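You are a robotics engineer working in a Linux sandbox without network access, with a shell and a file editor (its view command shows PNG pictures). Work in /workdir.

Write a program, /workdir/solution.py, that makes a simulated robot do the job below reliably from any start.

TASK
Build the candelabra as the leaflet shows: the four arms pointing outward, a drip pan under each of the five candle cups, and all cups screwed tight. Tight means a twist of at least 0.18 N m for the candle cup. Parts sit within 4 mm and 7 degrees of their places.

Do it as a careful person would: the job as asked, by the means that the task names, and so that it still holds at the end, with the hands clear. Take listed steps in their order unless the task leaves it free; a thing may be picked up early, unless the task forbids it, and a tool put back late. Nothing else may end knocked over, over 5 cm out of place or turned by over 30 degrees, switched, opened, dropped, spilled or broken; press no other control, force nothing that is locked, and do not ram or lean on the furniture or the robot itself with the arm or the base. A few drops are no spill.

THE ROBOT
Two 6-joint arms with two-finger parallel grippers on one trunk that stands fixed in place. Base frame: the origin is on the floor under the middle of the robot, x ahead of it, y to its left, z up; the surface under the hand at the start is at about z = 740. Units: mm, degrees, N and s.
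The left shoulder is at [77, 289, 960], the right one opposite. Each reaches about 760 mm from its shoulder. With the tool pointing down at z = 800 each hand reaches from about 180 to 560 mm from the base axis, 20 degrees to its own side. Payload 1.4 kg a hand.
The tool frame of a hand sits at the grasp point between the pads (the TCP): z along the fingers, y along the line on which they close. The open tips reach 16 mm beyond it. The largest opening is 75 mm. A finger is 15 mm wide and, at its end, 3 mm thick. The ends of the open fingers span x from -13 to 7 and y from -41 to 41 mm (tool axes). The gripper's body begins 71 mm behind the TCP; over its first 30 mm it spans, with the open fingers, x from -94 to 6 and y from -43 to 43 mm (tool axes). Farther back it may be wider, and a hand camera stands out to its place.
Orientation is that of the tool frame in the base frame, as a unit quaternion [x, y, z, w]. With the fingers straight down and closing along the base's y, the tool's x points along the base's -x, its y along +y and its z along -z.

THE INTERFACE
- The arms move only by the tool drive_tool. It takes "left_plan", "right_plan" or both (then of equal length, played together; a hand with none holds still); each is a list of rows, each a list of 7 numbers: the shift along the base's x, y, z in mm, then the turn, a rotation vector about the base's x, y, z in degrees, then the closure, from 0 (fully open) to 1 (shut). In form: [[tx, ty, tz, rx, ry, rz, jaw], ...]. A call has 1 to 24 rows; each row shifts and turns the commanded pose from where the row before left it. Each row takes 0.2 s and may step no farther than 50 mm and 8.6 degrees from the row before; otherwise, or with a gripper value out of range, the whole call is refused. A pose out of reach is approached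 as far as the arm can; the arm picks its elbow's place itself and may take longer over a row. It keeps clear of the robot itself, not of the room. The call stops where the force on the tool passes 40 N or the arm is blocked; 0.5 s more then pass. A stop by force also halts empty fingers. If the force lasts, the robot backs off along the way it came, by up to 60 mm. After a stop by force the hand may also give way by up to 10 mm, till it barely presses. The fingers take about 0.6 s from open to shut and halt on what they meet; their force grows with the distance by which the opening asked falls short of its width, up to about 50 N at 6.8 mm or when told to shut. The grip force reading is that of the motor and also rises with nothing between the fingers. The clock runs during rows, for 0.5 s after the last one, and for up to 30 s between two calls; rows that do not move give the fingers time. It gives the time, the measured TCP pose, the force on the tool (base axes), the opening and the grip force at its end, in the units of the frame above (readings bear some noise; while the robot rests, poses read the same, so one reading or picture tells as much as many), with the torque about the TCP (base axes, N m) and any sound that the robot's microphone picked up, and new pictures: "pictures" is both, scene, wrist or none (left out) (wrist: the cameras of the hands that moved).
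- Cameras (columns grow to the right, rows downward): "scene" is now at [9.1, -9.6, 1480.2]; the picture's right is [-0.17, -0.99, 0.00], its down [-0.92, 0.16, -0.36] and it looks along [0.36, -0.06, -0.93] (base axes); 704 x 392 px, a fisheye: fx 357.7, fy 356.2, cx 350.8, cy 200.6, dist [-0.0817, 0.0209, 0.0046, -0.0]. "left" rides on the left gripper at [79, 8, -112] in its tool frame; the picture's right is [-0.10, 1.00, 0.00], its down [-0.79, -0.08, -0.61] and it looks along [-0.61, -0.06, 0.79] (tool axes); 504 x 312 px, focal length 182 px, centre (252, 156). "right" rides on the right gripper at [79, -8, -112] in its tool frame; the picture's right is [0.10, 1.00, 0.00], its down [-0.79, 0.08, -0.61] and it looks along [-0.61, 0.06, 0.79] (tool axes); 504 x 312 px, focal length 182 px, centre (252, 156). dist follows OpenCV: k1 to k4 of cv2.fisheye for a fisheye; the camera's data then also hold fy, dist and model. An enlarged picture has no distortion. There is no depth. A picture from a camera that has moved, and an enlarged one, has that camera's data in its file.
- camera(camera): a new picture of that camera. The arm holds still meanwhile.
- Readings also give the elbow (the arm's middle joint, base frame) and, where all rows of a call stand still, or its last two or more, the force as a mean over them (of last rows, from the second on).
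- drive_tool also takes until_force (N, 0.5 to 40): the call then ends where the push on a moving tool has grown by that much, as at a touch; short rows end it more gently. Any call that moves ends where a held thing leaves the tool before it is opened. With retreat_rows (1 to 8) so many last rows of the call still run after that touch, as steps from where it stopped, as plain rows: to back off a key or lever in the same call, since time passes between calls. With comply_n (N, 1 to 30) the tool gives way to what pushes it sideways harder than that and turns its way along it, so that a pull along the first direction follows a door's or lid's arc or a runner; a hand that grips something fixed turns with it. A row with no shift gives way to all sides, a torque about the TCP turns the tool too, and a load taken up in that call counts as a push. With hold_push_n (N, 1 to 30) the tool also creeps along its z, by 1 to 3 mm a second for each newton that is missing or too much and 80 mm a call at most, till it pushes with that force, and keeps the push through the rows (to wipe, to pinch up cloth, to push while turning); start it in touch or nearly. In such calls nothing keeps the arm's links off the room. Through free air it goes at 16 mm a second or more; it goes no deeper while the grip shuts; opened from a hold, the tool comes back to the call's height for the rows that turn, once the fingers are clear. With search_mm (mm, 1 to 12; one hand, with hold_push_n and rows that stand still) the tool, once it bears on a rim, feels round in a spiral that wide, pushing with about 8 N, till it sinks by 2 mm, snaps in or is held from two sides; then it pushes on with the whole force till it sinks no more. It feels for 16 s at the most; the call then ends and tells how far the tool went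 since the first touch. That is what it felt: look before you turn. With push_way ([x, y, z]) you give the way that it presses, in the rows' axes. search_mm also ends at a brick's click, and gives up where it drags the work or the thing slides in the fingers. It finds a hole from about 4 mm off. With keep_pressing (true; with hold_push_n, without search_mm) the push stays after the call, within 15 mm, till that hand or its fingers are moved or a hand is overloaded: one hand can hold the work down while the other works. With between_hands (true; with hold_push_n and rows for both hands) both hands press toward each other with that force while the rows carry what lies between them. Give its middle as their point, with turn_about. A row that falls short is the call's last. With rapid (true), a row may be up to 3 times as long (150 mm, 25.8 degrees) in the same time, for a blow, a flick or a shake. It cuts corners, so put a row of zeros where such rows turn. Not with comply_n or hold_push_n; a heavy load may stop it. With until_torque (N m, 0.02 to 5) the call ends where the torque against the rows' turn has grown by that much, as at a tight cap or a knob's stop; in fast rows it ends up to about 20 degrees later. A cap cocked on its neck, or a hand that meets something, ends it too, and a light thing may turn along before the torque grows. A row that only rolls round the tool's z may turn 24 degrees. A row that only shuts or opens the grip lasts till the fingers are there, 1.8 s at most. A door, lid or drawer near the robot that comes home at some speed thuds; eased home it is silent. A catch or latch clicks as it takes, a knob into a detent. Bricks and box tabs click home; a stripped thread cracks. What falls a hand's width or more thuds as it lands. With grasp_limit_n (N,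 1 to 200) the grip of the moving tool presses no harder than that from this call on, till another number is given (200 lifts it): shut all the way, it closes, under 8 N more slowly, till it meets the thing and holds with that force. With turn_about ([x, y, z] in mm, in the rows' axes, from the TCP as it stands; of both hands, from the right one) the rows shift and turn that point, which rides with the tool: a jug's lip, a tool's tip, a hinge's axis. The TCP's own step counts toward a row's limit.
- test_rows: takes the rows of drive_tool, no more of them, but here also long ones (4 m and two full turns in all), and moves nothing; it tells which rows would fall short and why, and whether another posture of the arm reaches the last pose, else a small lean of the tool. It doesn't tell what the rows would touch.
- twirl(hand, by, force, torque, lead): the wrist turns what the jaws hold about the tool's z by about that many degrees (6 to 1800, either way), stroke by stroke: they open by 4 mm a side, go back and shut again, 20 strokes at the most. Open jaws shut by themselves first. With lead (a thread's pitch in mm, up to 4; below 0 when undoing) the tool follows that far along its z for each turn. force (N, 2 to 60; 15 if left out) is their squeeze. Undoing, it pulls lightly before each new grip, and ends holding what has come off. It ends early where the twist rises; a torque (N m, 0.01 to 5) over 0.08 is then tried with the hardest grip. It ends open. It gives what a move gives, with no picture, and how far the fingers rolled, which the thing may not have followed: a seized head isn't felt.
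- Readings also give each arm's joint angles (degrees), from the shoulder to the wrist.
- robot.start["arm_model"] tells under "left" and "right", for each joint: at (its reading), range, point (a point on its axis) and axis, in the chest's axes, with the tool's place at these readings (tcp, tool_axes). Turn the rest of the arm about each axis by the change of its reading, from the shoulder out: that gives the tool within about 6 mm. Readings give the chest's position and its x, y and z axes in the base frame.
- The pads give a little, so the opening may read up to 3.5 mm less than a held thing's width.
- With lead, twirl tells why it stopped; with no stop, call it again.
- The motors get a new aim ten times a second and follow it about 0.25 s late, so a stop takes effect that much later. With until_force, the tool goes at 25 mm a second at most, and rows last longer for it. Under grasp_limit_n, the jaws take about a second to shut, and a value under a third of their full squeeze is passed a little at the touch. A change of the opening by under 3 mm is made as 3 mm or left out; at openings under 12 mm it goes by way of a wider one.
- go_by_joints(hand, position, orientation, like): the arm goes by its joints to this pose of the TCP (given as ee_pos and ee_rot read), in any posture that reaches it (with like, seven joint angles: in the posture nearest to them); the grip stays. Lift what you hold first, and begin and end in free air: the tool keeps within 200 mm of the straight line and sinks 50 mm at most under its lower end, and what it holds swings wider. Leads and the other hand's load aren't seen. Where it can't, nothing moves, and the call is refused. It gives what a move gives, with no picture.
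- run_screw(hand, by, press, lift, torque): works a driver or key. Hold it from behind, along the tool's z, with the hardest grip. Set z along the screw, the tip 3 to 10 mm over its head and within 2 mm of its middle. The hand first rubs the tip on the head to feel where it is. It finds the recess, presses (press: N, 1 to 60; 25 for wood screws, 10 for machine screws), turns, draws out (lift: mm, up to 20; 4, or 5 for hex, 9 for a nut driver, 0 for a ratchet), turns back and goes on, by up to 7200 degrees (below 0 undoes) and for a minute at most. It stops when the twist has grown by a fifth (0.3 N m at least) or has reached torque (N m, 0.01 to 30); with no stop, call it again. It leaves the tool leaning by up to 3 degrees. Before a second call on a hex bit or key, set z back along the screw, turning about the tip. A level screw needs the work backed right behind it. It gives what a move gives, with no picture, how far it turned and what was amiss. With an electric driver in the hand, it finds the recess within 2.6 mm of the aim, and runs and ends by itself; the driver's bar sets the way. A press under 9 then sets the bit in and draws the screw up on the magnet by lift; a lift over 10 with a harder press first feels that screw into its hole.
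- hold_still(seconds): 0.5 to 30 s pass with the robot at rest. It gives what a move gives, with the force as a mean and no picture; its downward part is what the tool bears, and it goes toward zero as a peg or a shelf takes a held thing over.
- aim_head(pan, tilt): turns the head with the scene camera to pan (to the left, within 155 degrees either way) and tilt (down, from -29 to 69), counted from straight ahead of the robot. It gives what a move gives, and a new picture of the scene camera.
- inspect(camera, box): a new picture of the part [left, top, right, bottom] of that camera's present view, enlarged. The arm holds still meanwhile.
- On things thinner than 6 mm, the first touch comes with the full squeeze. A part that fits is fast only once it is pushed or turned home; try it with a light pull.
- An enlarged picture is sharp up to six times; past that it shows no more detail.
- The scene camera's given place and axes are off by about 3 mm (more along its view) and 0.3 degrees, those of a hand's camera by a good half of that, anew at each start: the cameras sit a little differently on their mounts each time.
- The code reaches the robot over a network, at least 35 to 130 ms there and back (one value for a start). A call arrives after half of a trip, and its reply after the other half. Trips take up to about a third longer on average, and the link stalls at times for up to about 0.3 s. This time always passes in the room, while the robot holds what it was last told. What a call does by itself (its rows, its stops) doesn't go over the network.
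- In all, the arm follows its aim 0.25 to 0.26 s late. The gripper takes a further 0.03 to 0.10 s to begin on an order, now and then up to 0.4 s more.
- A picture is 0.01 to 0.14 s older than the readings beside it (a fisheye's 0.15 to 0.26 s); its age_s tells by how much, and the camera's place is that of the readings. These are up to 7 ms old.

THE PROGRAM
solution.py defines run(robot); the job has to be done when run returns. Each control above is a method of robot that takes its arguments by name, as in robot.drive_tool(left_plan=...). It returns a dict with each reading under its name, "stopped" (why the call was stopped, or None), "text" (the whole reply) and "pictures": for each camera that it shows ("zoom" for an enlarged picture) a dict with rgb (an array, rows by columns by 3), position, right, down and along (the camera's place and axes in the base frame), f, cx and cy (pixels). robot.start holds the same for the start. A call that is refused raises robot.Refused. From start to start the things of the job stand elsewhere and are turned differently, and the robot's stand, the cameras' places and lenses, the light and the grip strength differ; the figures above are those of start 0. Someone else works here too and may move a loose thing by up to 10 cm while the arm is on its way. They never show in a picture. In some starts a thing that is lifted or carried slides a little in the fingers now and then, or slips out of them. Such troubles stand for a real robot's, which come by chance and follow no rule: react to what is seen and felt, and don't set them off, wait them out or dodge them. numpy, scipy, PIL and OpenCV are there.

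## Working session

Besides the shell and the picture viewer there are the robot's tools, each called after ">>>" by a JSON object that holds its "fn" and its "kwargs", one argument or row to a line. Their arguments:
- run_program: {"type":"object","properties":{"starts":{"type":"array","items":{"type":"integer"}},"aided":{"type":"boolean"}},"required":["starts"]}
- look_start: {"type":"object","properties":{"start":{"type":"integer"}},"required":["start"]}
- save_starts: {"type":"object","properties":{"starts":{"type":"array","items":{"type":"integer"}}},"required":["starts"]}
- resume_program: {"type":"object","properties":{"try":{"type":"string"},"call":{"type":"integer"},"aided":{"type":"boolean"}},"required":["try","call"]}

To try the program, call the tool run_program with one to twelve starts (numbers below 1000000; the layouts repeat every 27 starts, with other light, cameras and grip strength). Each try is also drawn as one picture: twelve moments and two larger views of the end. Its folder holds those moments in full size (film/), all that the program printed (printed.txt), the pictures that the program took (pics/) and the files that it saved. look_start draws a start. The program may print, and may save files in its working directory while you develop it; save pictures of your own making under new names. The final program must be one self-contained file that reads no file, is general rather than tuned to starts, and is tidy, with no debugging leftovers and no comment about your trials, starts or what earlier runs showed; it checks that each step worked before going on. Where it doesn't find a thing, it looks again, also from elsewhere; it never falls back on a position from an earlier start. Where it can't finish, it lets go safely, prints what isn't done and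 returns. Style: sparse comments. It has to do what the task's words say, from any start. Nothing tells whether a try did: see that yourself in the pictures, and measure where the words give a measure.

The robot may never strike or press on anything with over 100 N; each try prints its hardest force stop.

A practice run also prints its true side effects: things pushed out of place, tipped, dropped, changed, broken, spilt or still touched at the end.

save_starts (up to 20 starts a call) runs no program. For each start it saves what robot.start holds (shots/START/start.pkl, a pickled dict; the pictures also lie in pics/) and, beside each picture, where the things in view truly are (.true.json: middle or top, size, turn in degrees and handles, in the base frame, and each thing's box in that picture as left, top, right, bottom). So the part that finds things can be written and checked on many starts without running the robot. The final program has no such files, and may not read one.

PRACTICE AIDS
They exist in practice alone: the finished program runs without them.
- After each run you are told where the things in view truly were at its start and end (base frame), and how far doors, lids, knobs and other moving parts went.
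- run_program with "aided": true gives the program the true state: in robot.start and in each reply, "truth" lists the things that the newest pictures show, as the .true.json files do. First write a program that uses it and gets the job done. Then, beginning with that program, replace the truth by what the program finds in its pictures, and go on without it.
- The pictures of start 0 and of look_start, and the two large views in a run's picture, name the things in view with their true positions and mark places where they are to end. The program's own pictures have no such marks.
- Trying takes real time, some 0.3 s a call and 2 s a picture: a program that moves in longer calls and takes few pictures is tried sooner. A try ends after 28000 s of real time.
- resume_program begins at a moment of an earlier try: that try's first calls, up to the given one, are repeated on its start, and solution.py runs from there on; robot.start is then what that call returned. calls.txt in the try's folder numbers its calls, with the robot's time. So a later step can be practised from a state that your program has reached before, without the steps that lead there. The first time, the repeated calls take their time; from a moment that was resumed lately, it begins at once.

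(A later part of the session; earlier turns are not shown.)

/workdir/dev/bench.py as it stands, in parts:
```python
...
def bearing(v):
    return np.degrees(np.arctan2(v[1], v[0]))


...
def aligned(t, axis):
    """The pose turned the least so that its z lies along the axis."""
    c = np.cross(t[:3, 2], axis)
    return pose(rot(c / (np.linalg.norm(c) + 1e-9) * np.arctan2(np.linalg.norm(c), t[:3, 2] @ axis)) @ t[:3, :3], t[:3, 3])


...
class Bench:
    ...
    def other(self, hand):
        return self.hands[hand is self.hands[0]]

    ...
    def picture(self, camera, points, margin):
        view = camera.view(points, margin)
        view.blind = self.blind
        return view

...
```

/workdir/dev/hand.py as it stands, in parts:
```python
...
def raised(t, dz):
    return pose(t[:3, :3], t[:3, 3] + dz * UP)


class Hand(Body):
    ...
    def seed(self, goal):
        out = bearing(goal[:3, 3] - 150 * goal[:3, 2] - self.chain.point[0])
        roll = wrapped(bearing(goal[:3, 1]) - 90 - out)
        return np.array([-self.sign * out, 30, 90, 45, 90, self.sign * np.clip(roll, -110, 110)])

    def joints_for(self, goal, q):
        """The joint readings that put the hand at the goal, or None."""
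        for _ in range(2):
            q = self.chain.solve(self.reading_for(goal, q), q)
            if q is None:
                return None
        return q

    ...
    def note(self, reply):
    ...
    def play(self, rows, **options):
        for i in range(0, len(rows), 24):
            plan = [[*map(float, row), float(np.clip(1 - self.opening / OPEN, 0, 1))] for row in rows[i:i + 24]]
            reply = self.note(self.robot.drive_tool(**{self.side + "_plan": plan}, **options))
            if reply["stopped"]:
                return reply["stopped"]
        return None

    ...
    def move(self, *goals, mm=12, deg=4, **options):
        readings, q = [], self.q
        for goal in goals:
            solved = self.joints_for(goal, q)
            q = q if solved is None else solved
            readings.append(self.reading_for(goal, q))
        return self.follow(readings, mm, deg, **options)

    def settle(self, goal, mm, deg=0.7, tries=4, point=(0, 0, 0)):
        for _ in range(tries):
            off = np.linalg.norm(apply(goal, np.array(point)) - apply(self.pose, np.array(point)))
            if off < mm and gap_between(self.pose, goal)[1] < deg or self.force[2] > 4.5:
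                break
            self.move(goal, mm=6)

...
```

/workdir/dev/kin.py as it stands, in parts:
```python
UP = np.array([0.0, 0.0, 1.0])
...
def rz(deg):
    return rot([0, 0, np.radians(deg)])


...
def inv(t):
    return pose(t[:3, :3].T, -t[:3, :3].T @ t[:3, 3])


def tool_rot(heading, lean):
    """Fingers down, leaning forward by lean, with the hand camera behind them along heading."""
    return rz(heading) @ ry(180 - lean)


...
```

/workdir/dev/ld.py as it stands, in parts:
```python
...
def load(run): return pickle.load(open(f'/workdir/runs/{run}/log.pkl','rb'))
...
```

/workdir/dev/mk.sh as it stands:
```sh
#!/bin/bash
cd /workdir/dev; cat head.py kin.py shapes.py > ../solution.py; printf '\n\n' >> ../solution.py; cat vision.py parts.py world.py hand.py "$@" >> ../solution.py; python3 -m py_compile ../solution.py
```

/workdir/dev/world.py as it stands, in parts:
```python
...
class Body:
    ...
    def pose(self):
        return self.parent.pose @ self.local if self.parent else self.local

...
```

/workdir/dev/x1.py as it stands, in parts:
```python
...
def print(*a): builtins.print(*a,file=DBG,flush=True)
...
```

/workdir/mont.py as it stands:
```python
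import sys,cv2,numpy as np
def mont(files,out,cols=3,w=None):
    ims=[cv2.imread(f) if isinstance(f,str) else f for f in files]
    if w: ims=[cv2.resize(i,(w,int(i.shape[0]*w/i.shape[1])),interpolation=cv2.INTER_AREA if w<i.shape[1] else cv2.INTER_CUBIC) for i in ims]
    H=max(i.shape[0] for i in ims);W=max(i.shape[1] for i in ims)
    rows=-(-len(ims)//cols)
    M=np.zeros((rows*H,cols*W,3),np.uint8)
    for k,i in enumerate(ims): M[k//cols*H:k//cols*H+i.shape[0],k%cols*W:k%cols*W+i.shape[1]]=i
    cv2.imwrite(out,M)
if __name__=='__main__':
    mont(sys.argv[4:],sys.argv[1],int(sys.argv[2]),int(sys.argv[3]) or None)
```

View /tmp/a.png

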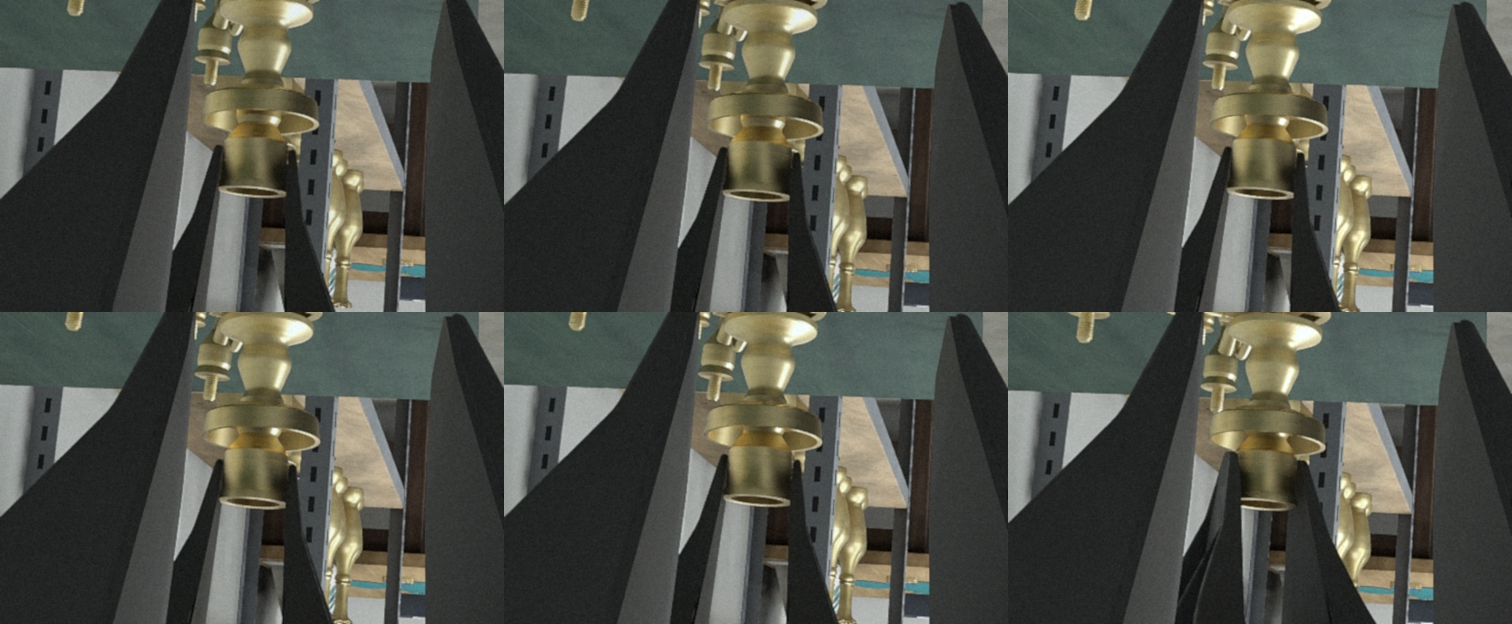

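```bash
cd /workdir/dev; cat > x6.py <<'E'
def more(robot,b,hand,cup,foot,err):
    print('NOW',robot.n,hand.q,bearing(hand.pose[:3,1])-90)
    axis=foot.pose[:3,3].copy(); hold=cup.local.copy(); base=aligned(cup.pose,UP); h0=bearing(hand.pose[:3,1])-90; z=cup.pose[2,3]
    def at(h,z): return pose(rz(h-h0)@base[:3,:3],[axis[0],axis[1],z])@inv(hold)
    def turn(a,c,z0,z1,deg=8,**kw):
        n=int(np.ceil(abs(a-c)/deg)); return hand.move(*[at(a+(c-a)*k/n,z0+(z1-z0)*k/n) for k in range(1,n+1)],mm=40,deg=deg+.5,**kw)
    def state(tag):
        T=hand.pose@hold; print(tag,robot.n,'t%.1f'%robot.clock,'h%.1f'%(bearing(hand.pose[:3,1])-90),T[:3,3]-axis,hand.force,hand.torque,hand.width,[ (t['centre'],t['yaw']) for t in robot.last.get('truth',[]) if t['centre'][2]>915 or 'foot' in t['name'] or 'hub' in t['name']],'real %.0f'%(time.time()-T0))
    H=lambda:bearing(hand.pose[:3,1])-90
    hi,lo=35,-130
    turn(h0,lo,z,z-.3,15,rapid=True); state('turn')
    hand.opening=38; hand.play([np.zeros(6)]); turn(lo,h0,z,z,20,rapid=True)
    V=lambda h:pose(tool_rot(h,0),[axis[0],axis[1],z+25])
    print([h for h in range(-180,90,10) if hand.joints_for(V(h),hand.seed(V(h))) is not None])
    hand.move(V(-45)); hand.settle(V(-45),.7); state('vertical'); print(hand.q)
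    try:
        r=hand.note(robot.twirl(hand=hand.side,by=400,force=15,lead=1.0)); state('twirl'); print(r['text'][:700])
    except robot.Refused as e: print('refused',e)
    hand.opening=38; hand.play([np.zeros(6)]); z-=1.3
    hand.move(at(H(),z)); turn(H(),hi,z,z,20,rapid=True); hand.settle(at(hi,z),.7)
    for k in range(9):
        hand.opening=0; hand.play([np.zeros(6)],grasp_limit_n=15); state(' shut')
        s=turn(hi,lo,z,z-.46,[15,22][k%2],rapid=True,until_torque=.2); z-=.46; state('turn')
        if s or abs(hand.torque[2])>.16: break
        hand.opening=38; hand.play([np.zeros(6)]); turn(lo,hi,z,z,24,rapid=True); state(' back')
    b.picture(b.other(hand).camera,cup.cloud,20)
    hand.opening=38; hand.play([np.zeros(6)]); turn(H(),0,z,z,20,rapid=True); hand.settle(at(0,z),.7)
    hand.opening=0; hand.play([np.zeros(6)],grasp_limit_n=200); state(' shut')
    for j in range(26):
        h=H(); turn(h,h-4,z,z,4); state('  more')
        if j%5==4: b.picture(b.other(hand).camera,cup.cloud,60); state('  seen')
    hand.opening=42; hand.play([np.zeros(6)]); state('open'); hand.move(raised(hand.pose,40))
E
./mk.sh bench.py rec.py x1.py x4.py x6.py
```

```text
(no output)
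```

>>> {"fn": "resume_program", "kwargs": {
  "try": "012_start0",
  "call": 354,
  "aided": true
}}

```text
start 0: the program ran to its end; ended at 634 s after 88 calls; force stops 0; side effects: none; picture: runs/014_start0/film.png
truly, at the start (base frame, mm): candelabra foot middle [499.0, 8.0, 830.0], turned -80.0 degrees; chased stem middle [501.0, 292.0, 762.0], turned 85.0 degrees; blue bead middle [353.0, 26.0, 749.0], turned 118.0 degrees; arm hub middle [615.0, 312.0, 753.0], turned 19.0 degrees; flanged neck middle [321.0, 112.0, 758.0], turned -18.0 degrees; scrolled arm middle [510.0, 131.0, 766.0], turned 48.0 degrees; drip pan middle [410.0, -184.0, 746.0], turned -93.0 degrees; scrolled arm middle [292.0, 217.0, 766.0], turned -91.0 degrees; drip pan middle [333.0, -146.0, 746.0], turned -94.0 degrees; scrolled arm middle [369.0, 349.0, 766.0], turned 91.0 degrees; drip pan middle [349.0, -363.0, 746.0], turned -25.0 degrees; scrolled arm middle [432.0, 279.0, 766.0], turned 2.0 degrees; drip pan middle [538.0, -139.0, 746.0], turned -68.0 degrees; drip pan middle [442.0, -301.0, 746.0], turned 140.0 degrees; candle cup middle [583.0, -273.0, 756.0], turned 173.0 degrees; candle cup middle [600.0, 16.0, 756.0], turned 60.0 degrees
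truly, at the end (base frame, mm): candelabra foot middle [346.0, 3.0, 830.0], turned -96.0 degrees; chased stem middle [347.0, 3.0, 796.0], turned 37.0 degrees; blue bead middle [347.0, 3.0, 828.0], turned 106.0 degrees; arm hub middle [347.0, 2.0, 850.0], turned -45.0 degrees; flanged neck middle [347.0, 2.0, 889.0], turned -45.0 degrees; scrolled arm middle [381.0, 36.0, 865.0], turned 45.0 degrees; drip pan middle [410.0, -184.0, 746.0], turned -93.0 degrees; drip pan middle [347.0, 2.0, 913.0], turned 41.0 degrees; scrolled arm middle [381.0, -32.0, 865.0], turned -45.0 degrees; drip pan middle [349.0, -363.0, 746.0], turned -25.0 degrees; scrolled arm middle [432.0, 279.0, 766.0], turned 2.0 degrees; drip pan middle [538.0, -139.0, 746.0], turned -68.0 degrees; drip pan middle [442.0, -301.0, 746.0], turned 140.0 degrees; candle cup middle [583.0, -273.0, 756.0], turned 173.0 degrees; candle cup middle [600.0, 16.0, 756.0], turned 60.0 degrees; candle cup middle [346.0, 3.0, 928.0], turned 158.0 degrees
58.0)] real 706
open 270 t632.7 h-103.6 [  0.61   3.04 170.76] [ 0.77 -1.07 -1.41] [-0.01 -0.03  0.01] 41.8 [([346.0, 3.0, 830.0], -96.0), ([347.0, 2.0, 850.0], -45.0), ([346.0, 3.0, 928.0], 158.0)] real 709
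real 712 cpu 34 {'twirl': (1, 141, 46), 'inspect': (6, 8, 0), 'drive_tool': (81, 529, 140)}
```

```bash
cd /workdir/runs/014_start0; sed -n '/NOW/,$p' dbg.txt | cut -c1-260
```

```text
NOW 183 [45.2 33.9 67.2 70.1 90.3  3.4] -39.46353567753807
turn 184 t480.6 h-129.8 [  0.75  -0.22 175.61] [0.  0.1 4.2] [-0.01  0.09  0.02] 26.6 [([348.0, -2.0, 830.0], -82.0), ([348.0, -2.0, 850.0], -30.0), ([348.0, -2.0, 932.0], -84.0)] real 168
[-160, -150, -140, -130, -120, -110, -100, -90, -80, -10, 0, 10, 20, 30, 40, 50, 60, 70]
vertical 191 t487.6 h-45.0 [ -1.64   1.68 169.66] [-1.1 -0.2 -0.1] [ 0.05 -0.05  0.  ] 37.4 [([348.0, -2.0, 830.0], -82.0), ([348.0, -2.0, 850.0], -30.0), ([348.0, -2.0, 932.0], -84.0)] real 187
[45.6 48.1 45.5 87.9 89.8 -1.6]
twirl 192 t533.2 h35.1 [  0.32   0.06 169.64] [-0.07 -0.01  0.01] [0.   0.   0.03] 41.0 [([348.0, -2.0, 830.0], -82.0), ([348.0, -2.0, 850.0], -30.0), ([348.0, -2.0, 931.0], -118.0)] real 327
clock: 533.2
left_ee_pos: [350.1, 3.6, 940.5]
left_ee_rot: [-0.283, 0.959, 0.018, -0.004]
left_ft_force: [-0.4, -0.3, 0.4]
left_mean force: [-0.07, -0.01, 0.01]
left_torque: [0.0, 0.0, 0.03]
left_gripper_width: 41.0
left_grip_force: 0.1
left_joint angles: [40.1, 37.8, 0.0, 63.2, 80.9, 90.7, 73.0]
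left_elbow: [199.1, 183.1, 1169.0]
right_ee_pos: [283.0, -284.9, 976.6]
right_ee_rot: [-0.578, 0.734, 0.242, 0.262]
right_ft_force: [-0.4, 0.3, 0.0]
right_mean force: [-0.11, 0.03, -0.02]
right_torque: [0.04, -0.01, 0.02]
right_gripper_width: 34.2
right_grip_force: 0.2
right_joint angles: [-16.3, -8.7, 0.0, 116.4, 78.8, 48.6, -95.4]
right_elbow: [41.0, -293.9, 1221.1]
chest position: [-0.0, 0.0, 960
 shut 199 t540.2 h35.0 [  1.12   0.05 175.02] [ 0.22 -0.04  0.89] [0.02 0.02 0.  ] 26.6 [([348.0, -2.0, 830.0], -82.0), ([348.0, -2.0, 850.0], -30.0), ([348.0, -2.0, 931.0], -118.0)] real 344
turn 200 t543.2 h-129.7 [  0.71  -0.6  174.34] [ 3.4 -2.4  2.6] [0.07 0.09 0.08] 26.3 [([348.0, -2.0, 830.0], -82.0), ([348.0, -2.0, 850.0], -30.0), ([348.0, -2.0, 931.0], 82.0)] real 356
 back 202 t546.1 h34.9 [ -0.71   0.28 173.76] [ 2.5 -2.4  0.6] [ 0.    0.01 -0.04] 38.5 [([348.0, -2.0, 830.0], -82.0), ([348.0, -2.0, 850.0], -30.0), ([348.0, -2.0, 931.0], 82.0)] real 362
 shut 203 t547.7 h34.9 [  0.43   0.04 173.88] [-0.23 -0.04  0.54] [ 0.06  0.01 -0.01] 27.0 [([348.0, -2.0, 830.0], -82.0), ([348.0, -2.0, 850.0], -30.0), ([348.0, -2.0, 931.0], 82.0)] real 366
turn 204 t549.9 h-129.6 [  1.29   0.45 173.02] [-2.   2.2  0.3] [-0.05 -0.05 -0.01] 26.6 [([348.0, -2.0, 830.0], -82.0), ([348.0, -2.0, 850.0], -30.0), ([348.0, -2.0, 930.0], -80.0)] real 378
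 back 206 t552.9 h34.8 [ -0.42  -1.26 173.33] [-2.8  2.7 -1.2] [-0.02 -0.03 -0.03] 37.8 [([348.0, -2.0, 830.0], -82.0), ([348.0, -2.0, 850.0], -30.0), ([348.0, -2.0, 930.0], -80.0)] real 385
 shut 207 t554.4 h34.8 [ -0.6   -0.83 173.82] [-0.54  0.3   0.19] [-0.04 -0.02  0.01] 26.6 [([348.0, -2.0, 830.0], -82.0), ([348.0, -2.0, 850.0], -30.0), ([348.0, -2.0, 930.0], -80.0)] real 390
turn 208 t557.2 h-129.4 [  1.56   1.03 172.83] [-1.5  2.4 -0.3] [-0.02 -0.04  0.06] 26.6 [([348.0, -2.0, 830.0], -82.0), ([348.0, -2.0, 850.0], -30.0), ([348.0, -2.0, 930.0], 117.0)] real 404
 back 210 t559.9 h34.9 [ -0.57  -0.75 171.92] [ 1.8 -1.9  0.5] [ 0.01  0.02 -0.01] 37.8 [([348.0, -2.0, 830.0], -82.0), ([348.0, -2.0, 850.0], -30.0), ([348.0, -2.0, 930.0], 117.0)] real 412
 shut 211 t561.5 h35.0 [  0.1   -0.41 171.23] [ 0.58 -0.63  0.2 ] [0.09 0.06 0.01] 26.3 [([348.0, -2.0, 830.0], -82.0), ([348.0, -2.0, 850.0], -30.0), ([348.0, -2.0, 930.0], 117.0)] real 418
turn 212 t563.7 h-129.6 [  1.86   0.75 171.7 ] [ 2.1 -0.6 -0.5] [ 0.01 -0.02  0.07] 26.3 [([348.0, -2.0, 830.0], -82.0), ([348.0, -2.0, 850.0], -30.0), ([348.0, -2.0, 929.0], -48.0)] real 430
 back 214 t566.6 h34.9 [ -1.16  -1.41 173.16] [-1.7  1.6 -1.3] [-0.03  0.03 -0.03] 38.5 [([348.0, -2.0, 830.0], -82.0), ([348.0, -2.0, 850.0], -30.0), ([348.0, -2.0, 929.0], -48.0)] real 437
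 shut 215 t568.4 h35.0 [ -1.19  -1.36 172.07] [ 0.07 -0.38  0.18] [ 0.05 -0.01  0.  ] 26.6 [([348.0, -2.0, 830.0], -82.0), ([348.0, -2.0, 850.0], -30.0), ([348.0, -2.0, 929.0], -48.0)] real 443
turn 216 t571.1 h-129.7 [  2.88   1.72 172.1 ] [-0.9  1.9 -0.8] [ 0.07 -0.04  0.07] 26.6 [([348.0, -2.0, 830.0], -82.0), ([348.0, -2.0, 850.0], -30.0), ([348.0, -2.0, 929.0], 151.0)] real 455
 back 218 t574.1 h34.6 [ -0.7   -0.9  171.78] [-1.4  1.  -1.2] [ 0.01 -0.01 -0.04] 38.5 [([348.0, -2.0, 830.0], -82.0), ([348.0, -2.0, 850.0], -30.0), ([348.0, -2.0, 929.0], 151.0)] real 462
 shut 219 t575.6 h34.8 [ -0.64  -0.97 172.09] [ 0.21 -0.45  0.5 ] [0.03 0.03 0.  ] 26.6 [([348.0, -2.0, 830.0], -82.0), ([348.0, -2.0, 850.0], -30.0), ([348.0, -2.0, 929.0], 151.0)] real 467
turn 220 t578.0 h-129.7 [  1.46   0.49 171.64] [ 2.  -0.6  1.7] [0.   0.06 0.02] 26.3 [([348.0, -2.0, 830.0], -82.0), ([348.0, -2.0, 850.0], -30.0), ([348.0, -2.0, 928.0], -6.0)] real 479
 back 222 t581.0 h34.7 [ -0.53  -1.55 170.96] [-0.6 -0.2  0.3] [-0.01 -0.01 -0.01] 38.5 [([348.0, -2.0, 830.0], -82.0), ([348.0, -2.0, 850.0], -30.0), ([348.0, -2.0, 928.0], -6.0)] real 486
 shut 223 t582.7 h34.9 [ -0.46  -0.73 170.22] [ 0.07 -0.34  0.05] [0.04 0.02 0.  ] 26.6 [([348.0, -2.0, 830.0], -82.0), ([348.0, -2.0, 850.0], -30.0), ([348.0, -2.0, 928.0], -6.0)] real 491
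turn 224 t587.1 h-129.1 [  0.87  -0.4  170.32] [ 1.9 -2.1  1. ] [ 0.   -0.02  0.1 ] 26.6 [([348.0, -2.0, 830.0], -82.0), ([348.0, -2.0, 850.0], -30.0), ([348.0, -2.0, 928.0], -107.0)] real 511
 back 226 t590.0 h34.6 [ -1.14  -0.8  172.55] [ 0.8 -0.2 -0.2] [ 0.03 -0.03 -0.05] 37.4 [([348.0, -2.0, 830.0], -82.0), ([348.0, -2.0, 850.0], -30.0), ([348.0, -2.0, 928.0], -107.0)] real 518
 shut 227 t591.6 h34.9 [ -0.33  -0.68 172.05] [ 0.33 -0.64  0.77] [ 0.    0.01 -0.01] 26.6 [([348.0, -2.0, 830.0], -82.0), ([348.0, -2.0, 850.0], -30.0), ([348.0, -2.0, 928.0], -107.0)] real 524
turn 228 t595.5 h-129.1 [  2.34   1.9  170.57] [-0.4  1.4 -0.6] [0.03 0.03 0.11] 26.6 [([348.0, -2.0, 830.0], -82.0), ([348.0, -2.0, 850.0], -30.0), ([348.0, -2.0, 928.0], -126.0)] real 542
 back 230 t598.5 h34.9 [ -1.25  -1.43 170.58] [-3.   2.8 -0.7] [-0.02  0.    0.  ] 37.8 [([348.0, -2.0, 830.0], -82.0), ([348.0, -2.0, 850.0], -30.0), ([348.0, -2.0, 928.0], -126.0)] real 549
 shut 231 t600.0 h34.9 [ -1.01  -0.98 170.67] [-0.3   0.31 -0.33] [0.01 0.01 0.08] 26.6 [([348.0, -2.0, 830.0], -82.0), ([348.0, -2.0, 850.0], -30.0), ([348.0, -2.0, 928.0], -126.0)] real 554
turn 232 t605.2 h-129.0 [  2.3    1.76 168.96] [ 2.6 -1.   0.2] [-0.02  0.04  0.15] 26.6 [([348.0, -2.0, 830.0], -82.0), ([348.0, -2.0, 850.0], -30.0), ([348.0, -2.0, 928.0], -128.0)] real 578
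 back 234 t608.4 h34.5 [ -1.04  -1.28 169.83] [-1.9  2.1 -1. ] [-0.03 -0.02 -0.08] 37.8 [([348.0, -2.0, 830.0], -82.0), ([348.0, -2.0, 850.0], -30.0), ([348.0, -2.0, 928.0], -128.0)] real 586
 shut 238 t611.2 h0.4 [  0.02  -0.08 170.03] [-0.2   0.43  0.23] [-0.11 -0.06 -0.02] 25.9 [([348.0, -2.0, 830.0], -82.0), ([348.0, -2.0, 850.0], -30.0), ([348.0, -2.0, 928.0], -128.0)] real 595
  more 239 t612.0 h-2.7 [  0.3   -0.23 169.95] [-2.   1.6 -0.5] [-0.01 -0.06  0.19] 25.9 [([348.0, -2.0, 830.0], -82.0), ([348.0, -2.0, 850.0], -30.0), ([348.0, -2.0, 928.0], -129.0)] real 600
  more 240 t612.7 h-6.6 [  0.28  -0.68 170.07] [ 2.  -2.3  2.9] [0.14 0.02 0.2 ] 25.9 [([348.0, -2.0, 830.0], -82.0), ([348.0, -2.0, 850.0], -30.0), ([348.0, -2.0, 928.0], -132.0)] real 604
  more 241 t613.5 h-10.4 [  0.39  -0.51 169.79] [-3.   2.  -0.2] [-0.16 -0.05  0.24] 25.9 [([348.0, -2.0, 830.0], -82.0), ([348.0, -2.0, 850.0], -30.0), ([348.0, -2.0, 928.0], -135.0)] real 608
  more 242 t614.3 h-14.2 [  0.29  -0.51 170.29] [ 2.4 -2.8  2.7] [-0.05  0.05  0.27] 25.9 [([348.0, -2.0, 830.0], -82.0), ([348.0, -2.0, 850.0], -30.0), ([348.0, -2.0, 928.0], -139.0)] real 611
  more 243 t615.0 h-18.1 [  0.24  -0.67 169.95] [ 2.1 -2.9  4.6] [0.01 0.04 0.15] 25.9 [([348.0, -2.0, 830.0], -82.0), ([348.0, -2.0, 850.0], -30.0), ([348.0, -2.0, 928.0], -142.0)] real 615
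  seen 244 t615.0 h-18.1 [  0.24  -0.67 169.95] [ 2.1 -2.9  4.6] [0.01 0.04 0.15] 25.9 [([348.0, -2.0, 830.0], -82.0), ([348.0, -2.0, 850.0], -30.0), ([348.0, -2.0, 928.0], -142.0)] real 617
  more 245 t615.9 h-21.9 [  0.77   0.03 170.04] [ 2.8 -3.9  1.5] [0.1  0.   0.31] 25.9 [([348.0, -2.0, 830.0], -82.0), ([348.0, -2.0, 850.0], -30.0), ([348.0, -2.0, 928.0], -146.0)] real 620
  more 246 t616.6 h-25.9 [ -0.06  -0.41 169.54] [-0.5  1.5 -0.6] [-0.18  0.01  0.28] 25.9 [([348.0, -2.0, 830.0], -82.0), ([348.0, -2.0, 850.0], -30.0), ([348.0, -2.0, 928.0], -149.0)] real 624
  more 247 t617.4 h-29.8 [  0.09  -0.26 169.86] [ 1.9 -2.3  1.4] [ 0.01 -0.05  0.27] 25.9 [([348.0, -2.0, 830.0], -82.0), ([348.0, -2.0, 850.0], -30.0), ([348.0, -2.0, 928.0], -153.0)] real 629
  more 248 t618.1 h-33.5 [  0.35  -0.31 169.59] [-0.6  0.5  0.3] [-0.21 -0.02  0.22] 25.9 [([348.0, -2.0, 830.0], -82.0), ([348.0, -2.0, 850.0], -30.0), ([348.0, -2.0, 928.0], -156.0)] real 632
  more 249 t618.9 h-37.4 [  0.1   -0.4  169.75] [-1.5 -0.1  0.6] [-0.09  0.06  0.29] 25.9 [([348.0, -2.0, 830.0], -82.0), ([348.0, -2.0, 850.0], -30.0), ([348.0, -2.0, 928.0], -160.0)] real 636
  seen 250 t618.9 h-37.4 [  0.1   -0.4  169.75] [-1.5 -0.1  0.6] [-0.09  0.06  0.29] 25.9 [([348.0, -2.0, 830.0], -82.0), ([348.0, -2.0, 850.0], -30.0), ([348.0, -2.0, 928.0], -160.0)] real 637
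  more 251 t619.7 h-41.7 [  0.23  -0.47 170.24] [ 4.6 -2.9  0.6] [-0.13  0.27  0.21] 25.9 [([348.0, -2.0, 830.0], -82.0), ([348.0, -2.0, 850.0], -30.0), ([348.0, -2.0, 928.0], -164.0)] real 641
  more 252 t620.6 h-45.7 [  0.28  -0.27 170.06] [ 2.4 -3.6  1.8] [0.05 0.13 0.29] 25.9 [([348.0, -2.0, 830.0], -82.0), ([348.0, -2.0, 850.0], -30.0), ([348.0, -2.0, 928.0], -167.0)] real 645
  more 253 t621.4 h-49.5 [ -0.04   0.05 169.72] [-2.1  0.9 -0.3] [-0.11 -0.09  0.35] 25.9 [([348.0, -2.0, 830.0], -82.0), ([348.0, -2.0, 850.0], -30.0), ([348.0, -2.0, 928.0], -170.0)] real 648
  more 254 t622.1 h-53.3 [  0.25  -0.05 170.02] [ 2.6 -1.6  2.3] [-0.08  0.09  0.37] 25.9 [([348.0, -2.0, 830.0], -82.0), ([348.0, -2.0, 850.0], -30.0), ([348.0, -2.0, 928.0], -174.0)] real 652
  more 255 t623.0 h-57.1 [ -0.12  -0.02 169.88] [ 3.3 -1.9  1.4] [-0.13  0.19  0.49] 25.9 [([348.0, -2.0, 830.0], -82.0), ([348.0, -2.0, 850.0], -30.0), ([348.0, -2.0, 928.0], -177.0)] real 657
  seen 256 t623.0 h-57.1 [ -0.12  -0.02 169.88] [ 3.3 -1.9  1.4] [-0.13  0.19  0.49] 25.9 [([348.0, -2.0, 830.0], -82.0), ([348.0, -2.0, 850.0], -30.0), ([348.0, -2.0, 928.0], -177.0)] real 658
  more 257 t623.8 h-60.9 [  0.14   0.06 169.88] [ 1.7 -3.   1.4] [-0.1   0.14  0.41] 25.9 [([348.0, -2.0, 830.0], -82.0), ([348.0, -2.0, 850.0], -31.0), ([348.0, -2.0, 928.0], 180.0)] real 661
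  more 258 t624.6 h-65.2 [ -0.2    0.26 169.59] [-0.3 -0.2 -0.2] [-0.07 -0.01  0.36] 25.9 [([348.0, -2.0, 830.0], -83.0), ([348.0, -2.0, 850.0], -32.0), ([348.0, -2.0, 928.0], 176.0)] real 665
  more 259 t625.3 h-69.2 [ -0.22  -0.27 169.8 ] [ 2.2 -2.3  2.2] [-0.03  0.12  0.44] 25.9 [([347.0, -2.0, 830.0], -84.0), ([348.0, -2.0, 850.0], -33.0), ([347.0, -2.0, 928.0], 173.0)] real 668
  more 260 t626.1 h-73.7 [ -0.17  -0.56 169.59] [-1.8  0.1  0.6] [0.04 0.   0.32] 25.9 [([347.0, -2.0, 830.0], -84.0), ([348.0, -2.0, 850.0], -33.0), ([347.0, -2.0, 928.0], 173.0)] real 671
  more 261 t627.0 h-78.4 [  0.16  -0.61 170.  ] [ 4.6 -4.2  1.2] [0.01 0.36 0.03] 25.9 [([347.0, -2.0, 830.0], -84.0), ([348.0, -2.0, 850.0], -33.0), ([347.0, -2.0, 928.0], 173.0)] real 675
  seen 262 t627.0 h-78.4 [  0.16  -0.61 170.  ] [ 4.6 -4.2  1.2] [0.01 0.36 0.03] 25.9 [([347.0, -2.0, 830.0], -84.0), ([348.0, -2.0, 850.0], -33.0), ([347.0, -2.0, 928.0], 173.0)] real 677
  more 263 t627.8 h-82.3 [  0.55  -0.94 169.79] [ 1.6 -2.5  0.5] [-0.06  0.09  0.23] 25.6 [([347.0, -2.0, 830.0], -84.0), ([348.0, -2.0, 850.0], -33.0), ([347.0, -2.0, 928.0], 173.0)] real 681
  more 264 t628.6 h-85.8 [ -0.15  -1.08 169.88] [ 2.5 -2.7  0.6] [-0.05  0.23  0.35] 25.9 [([347.0, -2.0, 830.0], -84.0), ([348.0, -2.0, 850.0], -33.0), ([347.0, -2.0, 928.0], 172.0)] real 686
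  more 265 t629.4 h-89.6 [ -0.89  -0.08 169.44] [-1.7  0.7  0. ] [-0.16  0.08  0.29] 25.9 [([347.0, -1.0, 830.0], -87.0), ([347.0, -2.0, 850.0], -35.0), ([347.0, -1.0, 928.0], 170.0)] real 692
  more 266 t630.2 h-93.8 [ -0.6    2.48 169.29] [-2.4  1.  -1. ] [-0.11 -0.13  0.31] 25.9 [([346.0, 1.0, 830.0], -90.0), ([347.0, 0.0, 850.0], -39.0), ([346.0, 1.0, 928.0], 166.0)] real 695
  more 267 t630.9 h-97.8 [ -1.54   2.38 169.72] [-2.2 -0.4 -4.2] [-0.15 -0.07  0.38] 25.9 [([346.0, 2.0, 830.0], -93.0), ([346.0, 2.0, 850.0], -42.0), ([346.0, 2.0, 928.0], 162.0)] real 700
  seen 268 t630.9 h-97.8 [ -1.54   2.38 169.72] [-2.2 -0.4 -4.2] [-0.15 -0.07  0.38] 25.9 [([346.0, 2.0, 830.0], -93.0), ([346.0, 2.0, 850.0], -42.0), ([346.0, 2.0, 928.0], 162.0)] real 702
  more 269 t631.8 h-101.6 [ -1.17   2.75 169.6 ] [-2.4  1.2 -4. ] [-0.15 -0.13  0.29] 25.9 [([346.0, 3.0, 830.0], -96.0), ([347.0, 2.0, 850.0], -45.0), ([346.0, 3.0, 928.0], 158.0)] real 706
open 270 t632.7 h-103.6 [  0.61   3.04 170.76] [ 0.77 -1.07 -1.41] [-0.01 -0.03  0.01] 41.8 [([346.0, 3.0, 830.0], -96.0), ([347.0, 2.0, 850.0], -45.0), ([346.0, 3.0, 928.0], 158.0)] real 709
real 712 cpu 34 {'twirl': (1, 141, 46), 'inspect': (6, 8, 0), 'drive_tool': (81, 529, 140)}
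```

```bash
cd /workdir/dev
python3 - <<'E'
import pickle,numpy as np
np.set_printoptions(suppress=True,precision=3,linewidth=170)
for n in (0,7):
  s=pickle.load(open(f'/workdir/shots/{n}/start.pkl','rb'))
  for side in ('left','right')[:2-n//7]:
    m=s['arm_model'][side]
    for k in m: print(side,k,np.array(m[k]).tolist())
  print(s['chest position'],s['chest axes'],s['head pan, tilt'])
E
cat e3.py; ls ../runs/004_start3/pics | grep png | tr '\n' ' '
```

```text
left at [32.71, 18.94, 0.0, 80.24, 80.89, 89.76, 32.54]
left range [[-148.0, 173.0], [-88.0, 118.0], [0.0, 0.0], [2.0, 175.0], [-88.0, 88.0], [2.0, 178.0], [-118.0, 118.0]]
left point [[60.0, 300.0, -40.9], [76.8, 289.2, 0.0], [76.8, 289.2, 0.0], [148.9, 242.9, 249.7], [360.5, 107.0, 269.9], [393.6, 85.7, 195.8], [360.3, 107.0, 160.6]]
left axis [[0.0, 0.0, -1.0], [0.5404, 0.8414, 0.0], [0.0, 0.0, 0.0], [0.5404, 0.8414, 0.0], [0.5404, 0.8414, 0.0], [0.8414, -0.5404, -0.0011], [0.0031, 0.0029, 1.0]]
left slides [False, False, False, False, False, False, False]
left tcp [315.9, 106.7, 29.7]
left tool_axes [[-1.0, 0.003, 0.0031], [0.003, 1.0, -0.0029], [-0.0031, -0.0029, -1.0]]
right at [31.87, 17.31, 0.0, 83.58, 79.42, 89.79, 31.75]
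right range [[-148.0, 173.0], [-88.0, 118.0], [0.0, 0.0], [2.0, 175.0], [-88.0, 88.0], [2.0, 178.0], [-118.0, 118.0]]
right point [[60.0, -300.0, -40.9], [77.0, -289.4, 0.0], [77.0, -289.4, 0.0], [143.7, -247.9, 252.0], [357.6, -114.9, 264.7], [390.8, -94.3, 190.5], [357.1, -115.2, 155.4]]
right axis [[0.0, 0.0, 1.0], [-0.528, 0.8493, 0.0], [0.0, 0.0, 0.0], [-0.528, 0.8493, 0.0], [-0.528, 0.8493, 0.0], [-0.8492, -0.528, 0.0054], [-0.0065, 0.0002, -1.0]]
right slides [False, False, False, False, False, False, False]
right tcp [312.2, -115.2, 24.7]
right tool_axes [[-1.0, -0.002, 0.0065], [-0.002, 1.0, 0.0002], [-0.0065, 0.0002, -1.0]]
[-0.0, 0.0, 960.2] [[1.0, -0.0004, 0.0], [0.0004, 1.0, 0.0], [0.0, 0.0, 1.0]] [-9.8, 68.8]
left at [-19.56, 5.77, 0.0, 95.22, 79.1, 90.56, -19.39]
left range [[-148.0, 173.0], [-88.0, 118.0], [0.0, 0.0], [2.0, 175.0], [-88.0, 88.0], [2.0, 178.0], [-118.0, 118.0]]
left point [[60.0, 300.0, -40.9], [78.9, 306.7, 0.0], [78.9, 306.7, 0.0], [103.9, 315.6, 262.7], [341.3, 399.9, 274.9], [378.4, 413.1, 200.8], [341.0, 400.2, 165.6]]
left axis [[0.0, 0.0, -1.0], [-0.3349, 0.9423, 0.0], [0.0, 0.0, 0.0], [-0.3349, 0.9423, 0.0], [-0.3349, 0.9423, 0.0], [0.9423, 0.3349, -0.0015], [0.0047, -0.0087, 1.0]]
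left slides [False, False, False, False, False, False, False]
left tcp [296.4, 401.2, 34.8]
left tool_axes [[-1.0, -0.0031, 0.0046], [-0.003, 1.0, 0.0087], [-0.0047, 0.0087, -1.0]]
[0.1, 0.1, 959.9] [[1.0, -0.0004, 0.0], [0.0004, 1.0, 0.0], [0.0, 0.0, 1.0]] [-2.2, 56.5]
def main(robot):
    L=H(robot,'left'); R=H(robot,'right')
    R.go(pose(tool_rot(0,0),[250,-400,980]))
    def view(A,X,dist,hd,el,k,off=22):
        T=aim(A,X,dist,hd,el,off); print(np.round(T[:3,3]))
        U=A.T.copy(); U[2,3]=max(U[2,3],900); A.go(U)
        U=T.copy(); U[2,3]=max(U[2,3],900); A.goq(U); A.go(T); snap(A,X,k)
    view(L,[369,349,766],150,0,28,2.6,18)
    view(L,[369,349,766],170,0,60,3)
    view(L,[369,349,766],170,50,50,3)
    view(L,[369,349,766],170,-50,50,3)
    view(L,[400,225,750],260,0,60,1.5)
    view(L,[400,225,750],230,-40,35,1.5)
    view(L,[501,292,762],170,10,35,4)
    view(L,[615,312,753],180,0,40,4)
    view(L,[615,312,753],190,0,50,4,28)
    view(L,[499,8,760],250,-40,25,2)
    view(L,[499,8,760],300,-30,55,2.4)
    view(L,[499,8,910],170,-40,15,6)
    view(L,[415,114,760],160,-40,45,5)
    view(L,[321,112,760],160,-60,45,5)
    view(L,[353,26,750],160,-50,45,5)
    L.goq(pose(tool_rot(0,0),[300,300,980]))
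    view(R,[333,-146,745],160,40,30,4)
    view(R,[333,-146,745],160,40,70,4)
    R.goq(pose(tool_rot(0,0),[250,-400,980]))
    sc=robot.aim_head(pan=0,tilt=55)['pictures']['scene']
    P=np.array([380,0,1000.]); v=P-sc['position']; v/=np.linalg.norm(v)
    z=np.array([0,-1.,0]); x=v; y=np.cross(z,x)
    for Rr in (np.array([x,y,z]).T, np.array([y,-x,z]).T):
        T=pose(Rr,P+[0,-70,0])
        if L.ch.solve(T,L.q()) is None: T=pose(Rr@rz(180),P+[0,-70,0])
        for j in (0,1):
            L.jaw=j; L.goq(T); robot.inspect(camera='scene',box=box(fish(sc,P+[0,30,0]),100))
    for j in (0,.33,.66,1):
        L.grip(j,pictures='wrist')
000_left.png 000_right.png 000_scene.png 002_scene.png 003_zoom.png 004_zoom.png 005_zoom.png 
```

```bash
cd /workdir; python3 mont.py /tmp/a.png 3 600 runs/004_start3/pics/002_scene.png runs/004_start7/pics/002_scene.png runs/004_start18/pics/002_scene.png runs/004_start3/pics/00[345]_zoom.png; cat runs/004_start3/pics/003_zoom.json | head -30 | tr -d '\n '; python3 - <<'E'
import json,pickle
for n in range(20):
    s=pickle.load(open(f'/workdir/shots/{n}/start.pkl','rb'))
    print(n,s['left_ee_pos'],s['right_ee_pos'],s['head pan, tilt'],s['chest position'])
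E
```

```text
{"position":[26.4,1.2,1495.5],"right":[0.0007,-1.0,0.0008],"down":[-0.8203,-0.001,-0.5719],"along":[0.5719,-0.0003,-0.8203],"f":1262.7,"cx":355.2,"cy":683.3,"age_s":0.179}0 [315.8, 106.5, 989.7] [312.1, -115.4, 984.7] [-9.8, 68.8] [-0.0, 0.0, 960.2]
1 [293.7, 162.0, 983.0] [352.1, -177.8, 963.2] [12.7, 68.8] [-0.0, 0.1, 960.1]
2 [254.9, 468.6, 961.7] [318.2, -99.5, 963.6] [2.8, 53.7] [-0.0, 0.0, 960.0]
3 [271.0, 449.9, 961.1] [354.4, -173.9, 962.3] [-13.6, 68.8] [-0.0, -0.0, 960.1]
4 [313.4, 354.6, 960.0] [268.0, -290.0, 1006.8] [-14.5, 65.4] [0.0, 0.1, 959.9]
5 [294.5, 264.9, 963.0] [268.9, -51.6, 963.3] [28.5, 68.8] [0.0, -0.1, 960.2]
6 [303.0, 140.7, 963.2] [321.1, -91.2, 963.2] [-14.8, 44.1] [-0.2, -0.1, 960.0]
7 [296.3, 401.1, 994.7] [289.5, -269.1, 962.8] [-2.2, 56.5] [0.1, 0.1, 959.9]
8 [292.6, 160.3, 1015.7] [269.5, -448.6, 961.8] [21.1, 47.1] [0.0, 0.1, 960.0]
9 [369.8, 214.2, 963.3] [315.3, -110.5, 963.0] [-8.6, 52.4] [0.0, -0.1, 960.2]
10 [300.0, 396.8, 962.0] [316.9, -235.8, 963.1] [-20.5, 68.8] [0.1, -0.1, 960.1]
11 [307.8, 375.0, 987.7] [322.7, -268.0, 1005.5] [-14.7, 60.0] [-0.0, -0.1, 959.9]
12 [316.4, 293.6, 1002.5] [304.2, -383.5, 960.3] [-2.0, 68.8] [-0.1, -0.1, 960.1]
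13 [303.8, 386.8, 960.7] [360.1, -339.5, 962.8] [10.9, 67.4] [0.1, 0.0, 960.0]
14 [318.4, 234.2, 985.2] [286.1, -422.8, 993.4] [4.5, 39.2] [-0.1, -0.0, 959.9]
15 [304.7, 135.4, 1015.4] [264.0, -457.5, 961.7] [21.6, 68.8] [-0.0, -0.1, 960.2]
16 [316.1, 109.7, 962.9] [284.4, -175.8, 1010.9] [21.1, 68.8] [0.3, -0.2, 960.1]
17 [317.8, 103.6, 963.1] [330.7, -215.0, 962.8] [7.6, 63.8] [0.0, -0.1, 960.0]
18 [274.9, 442.9, 962.1] [295.3, -155.5, 992.2] [-12.1, 68.8] [-0.1, 0.1, 960.1]
19 [283.5, 427.8, 961.4] [331.4, -214.3, 961.9] [-11.4, 43.3] [0.0, 0.1, 960.0]
```

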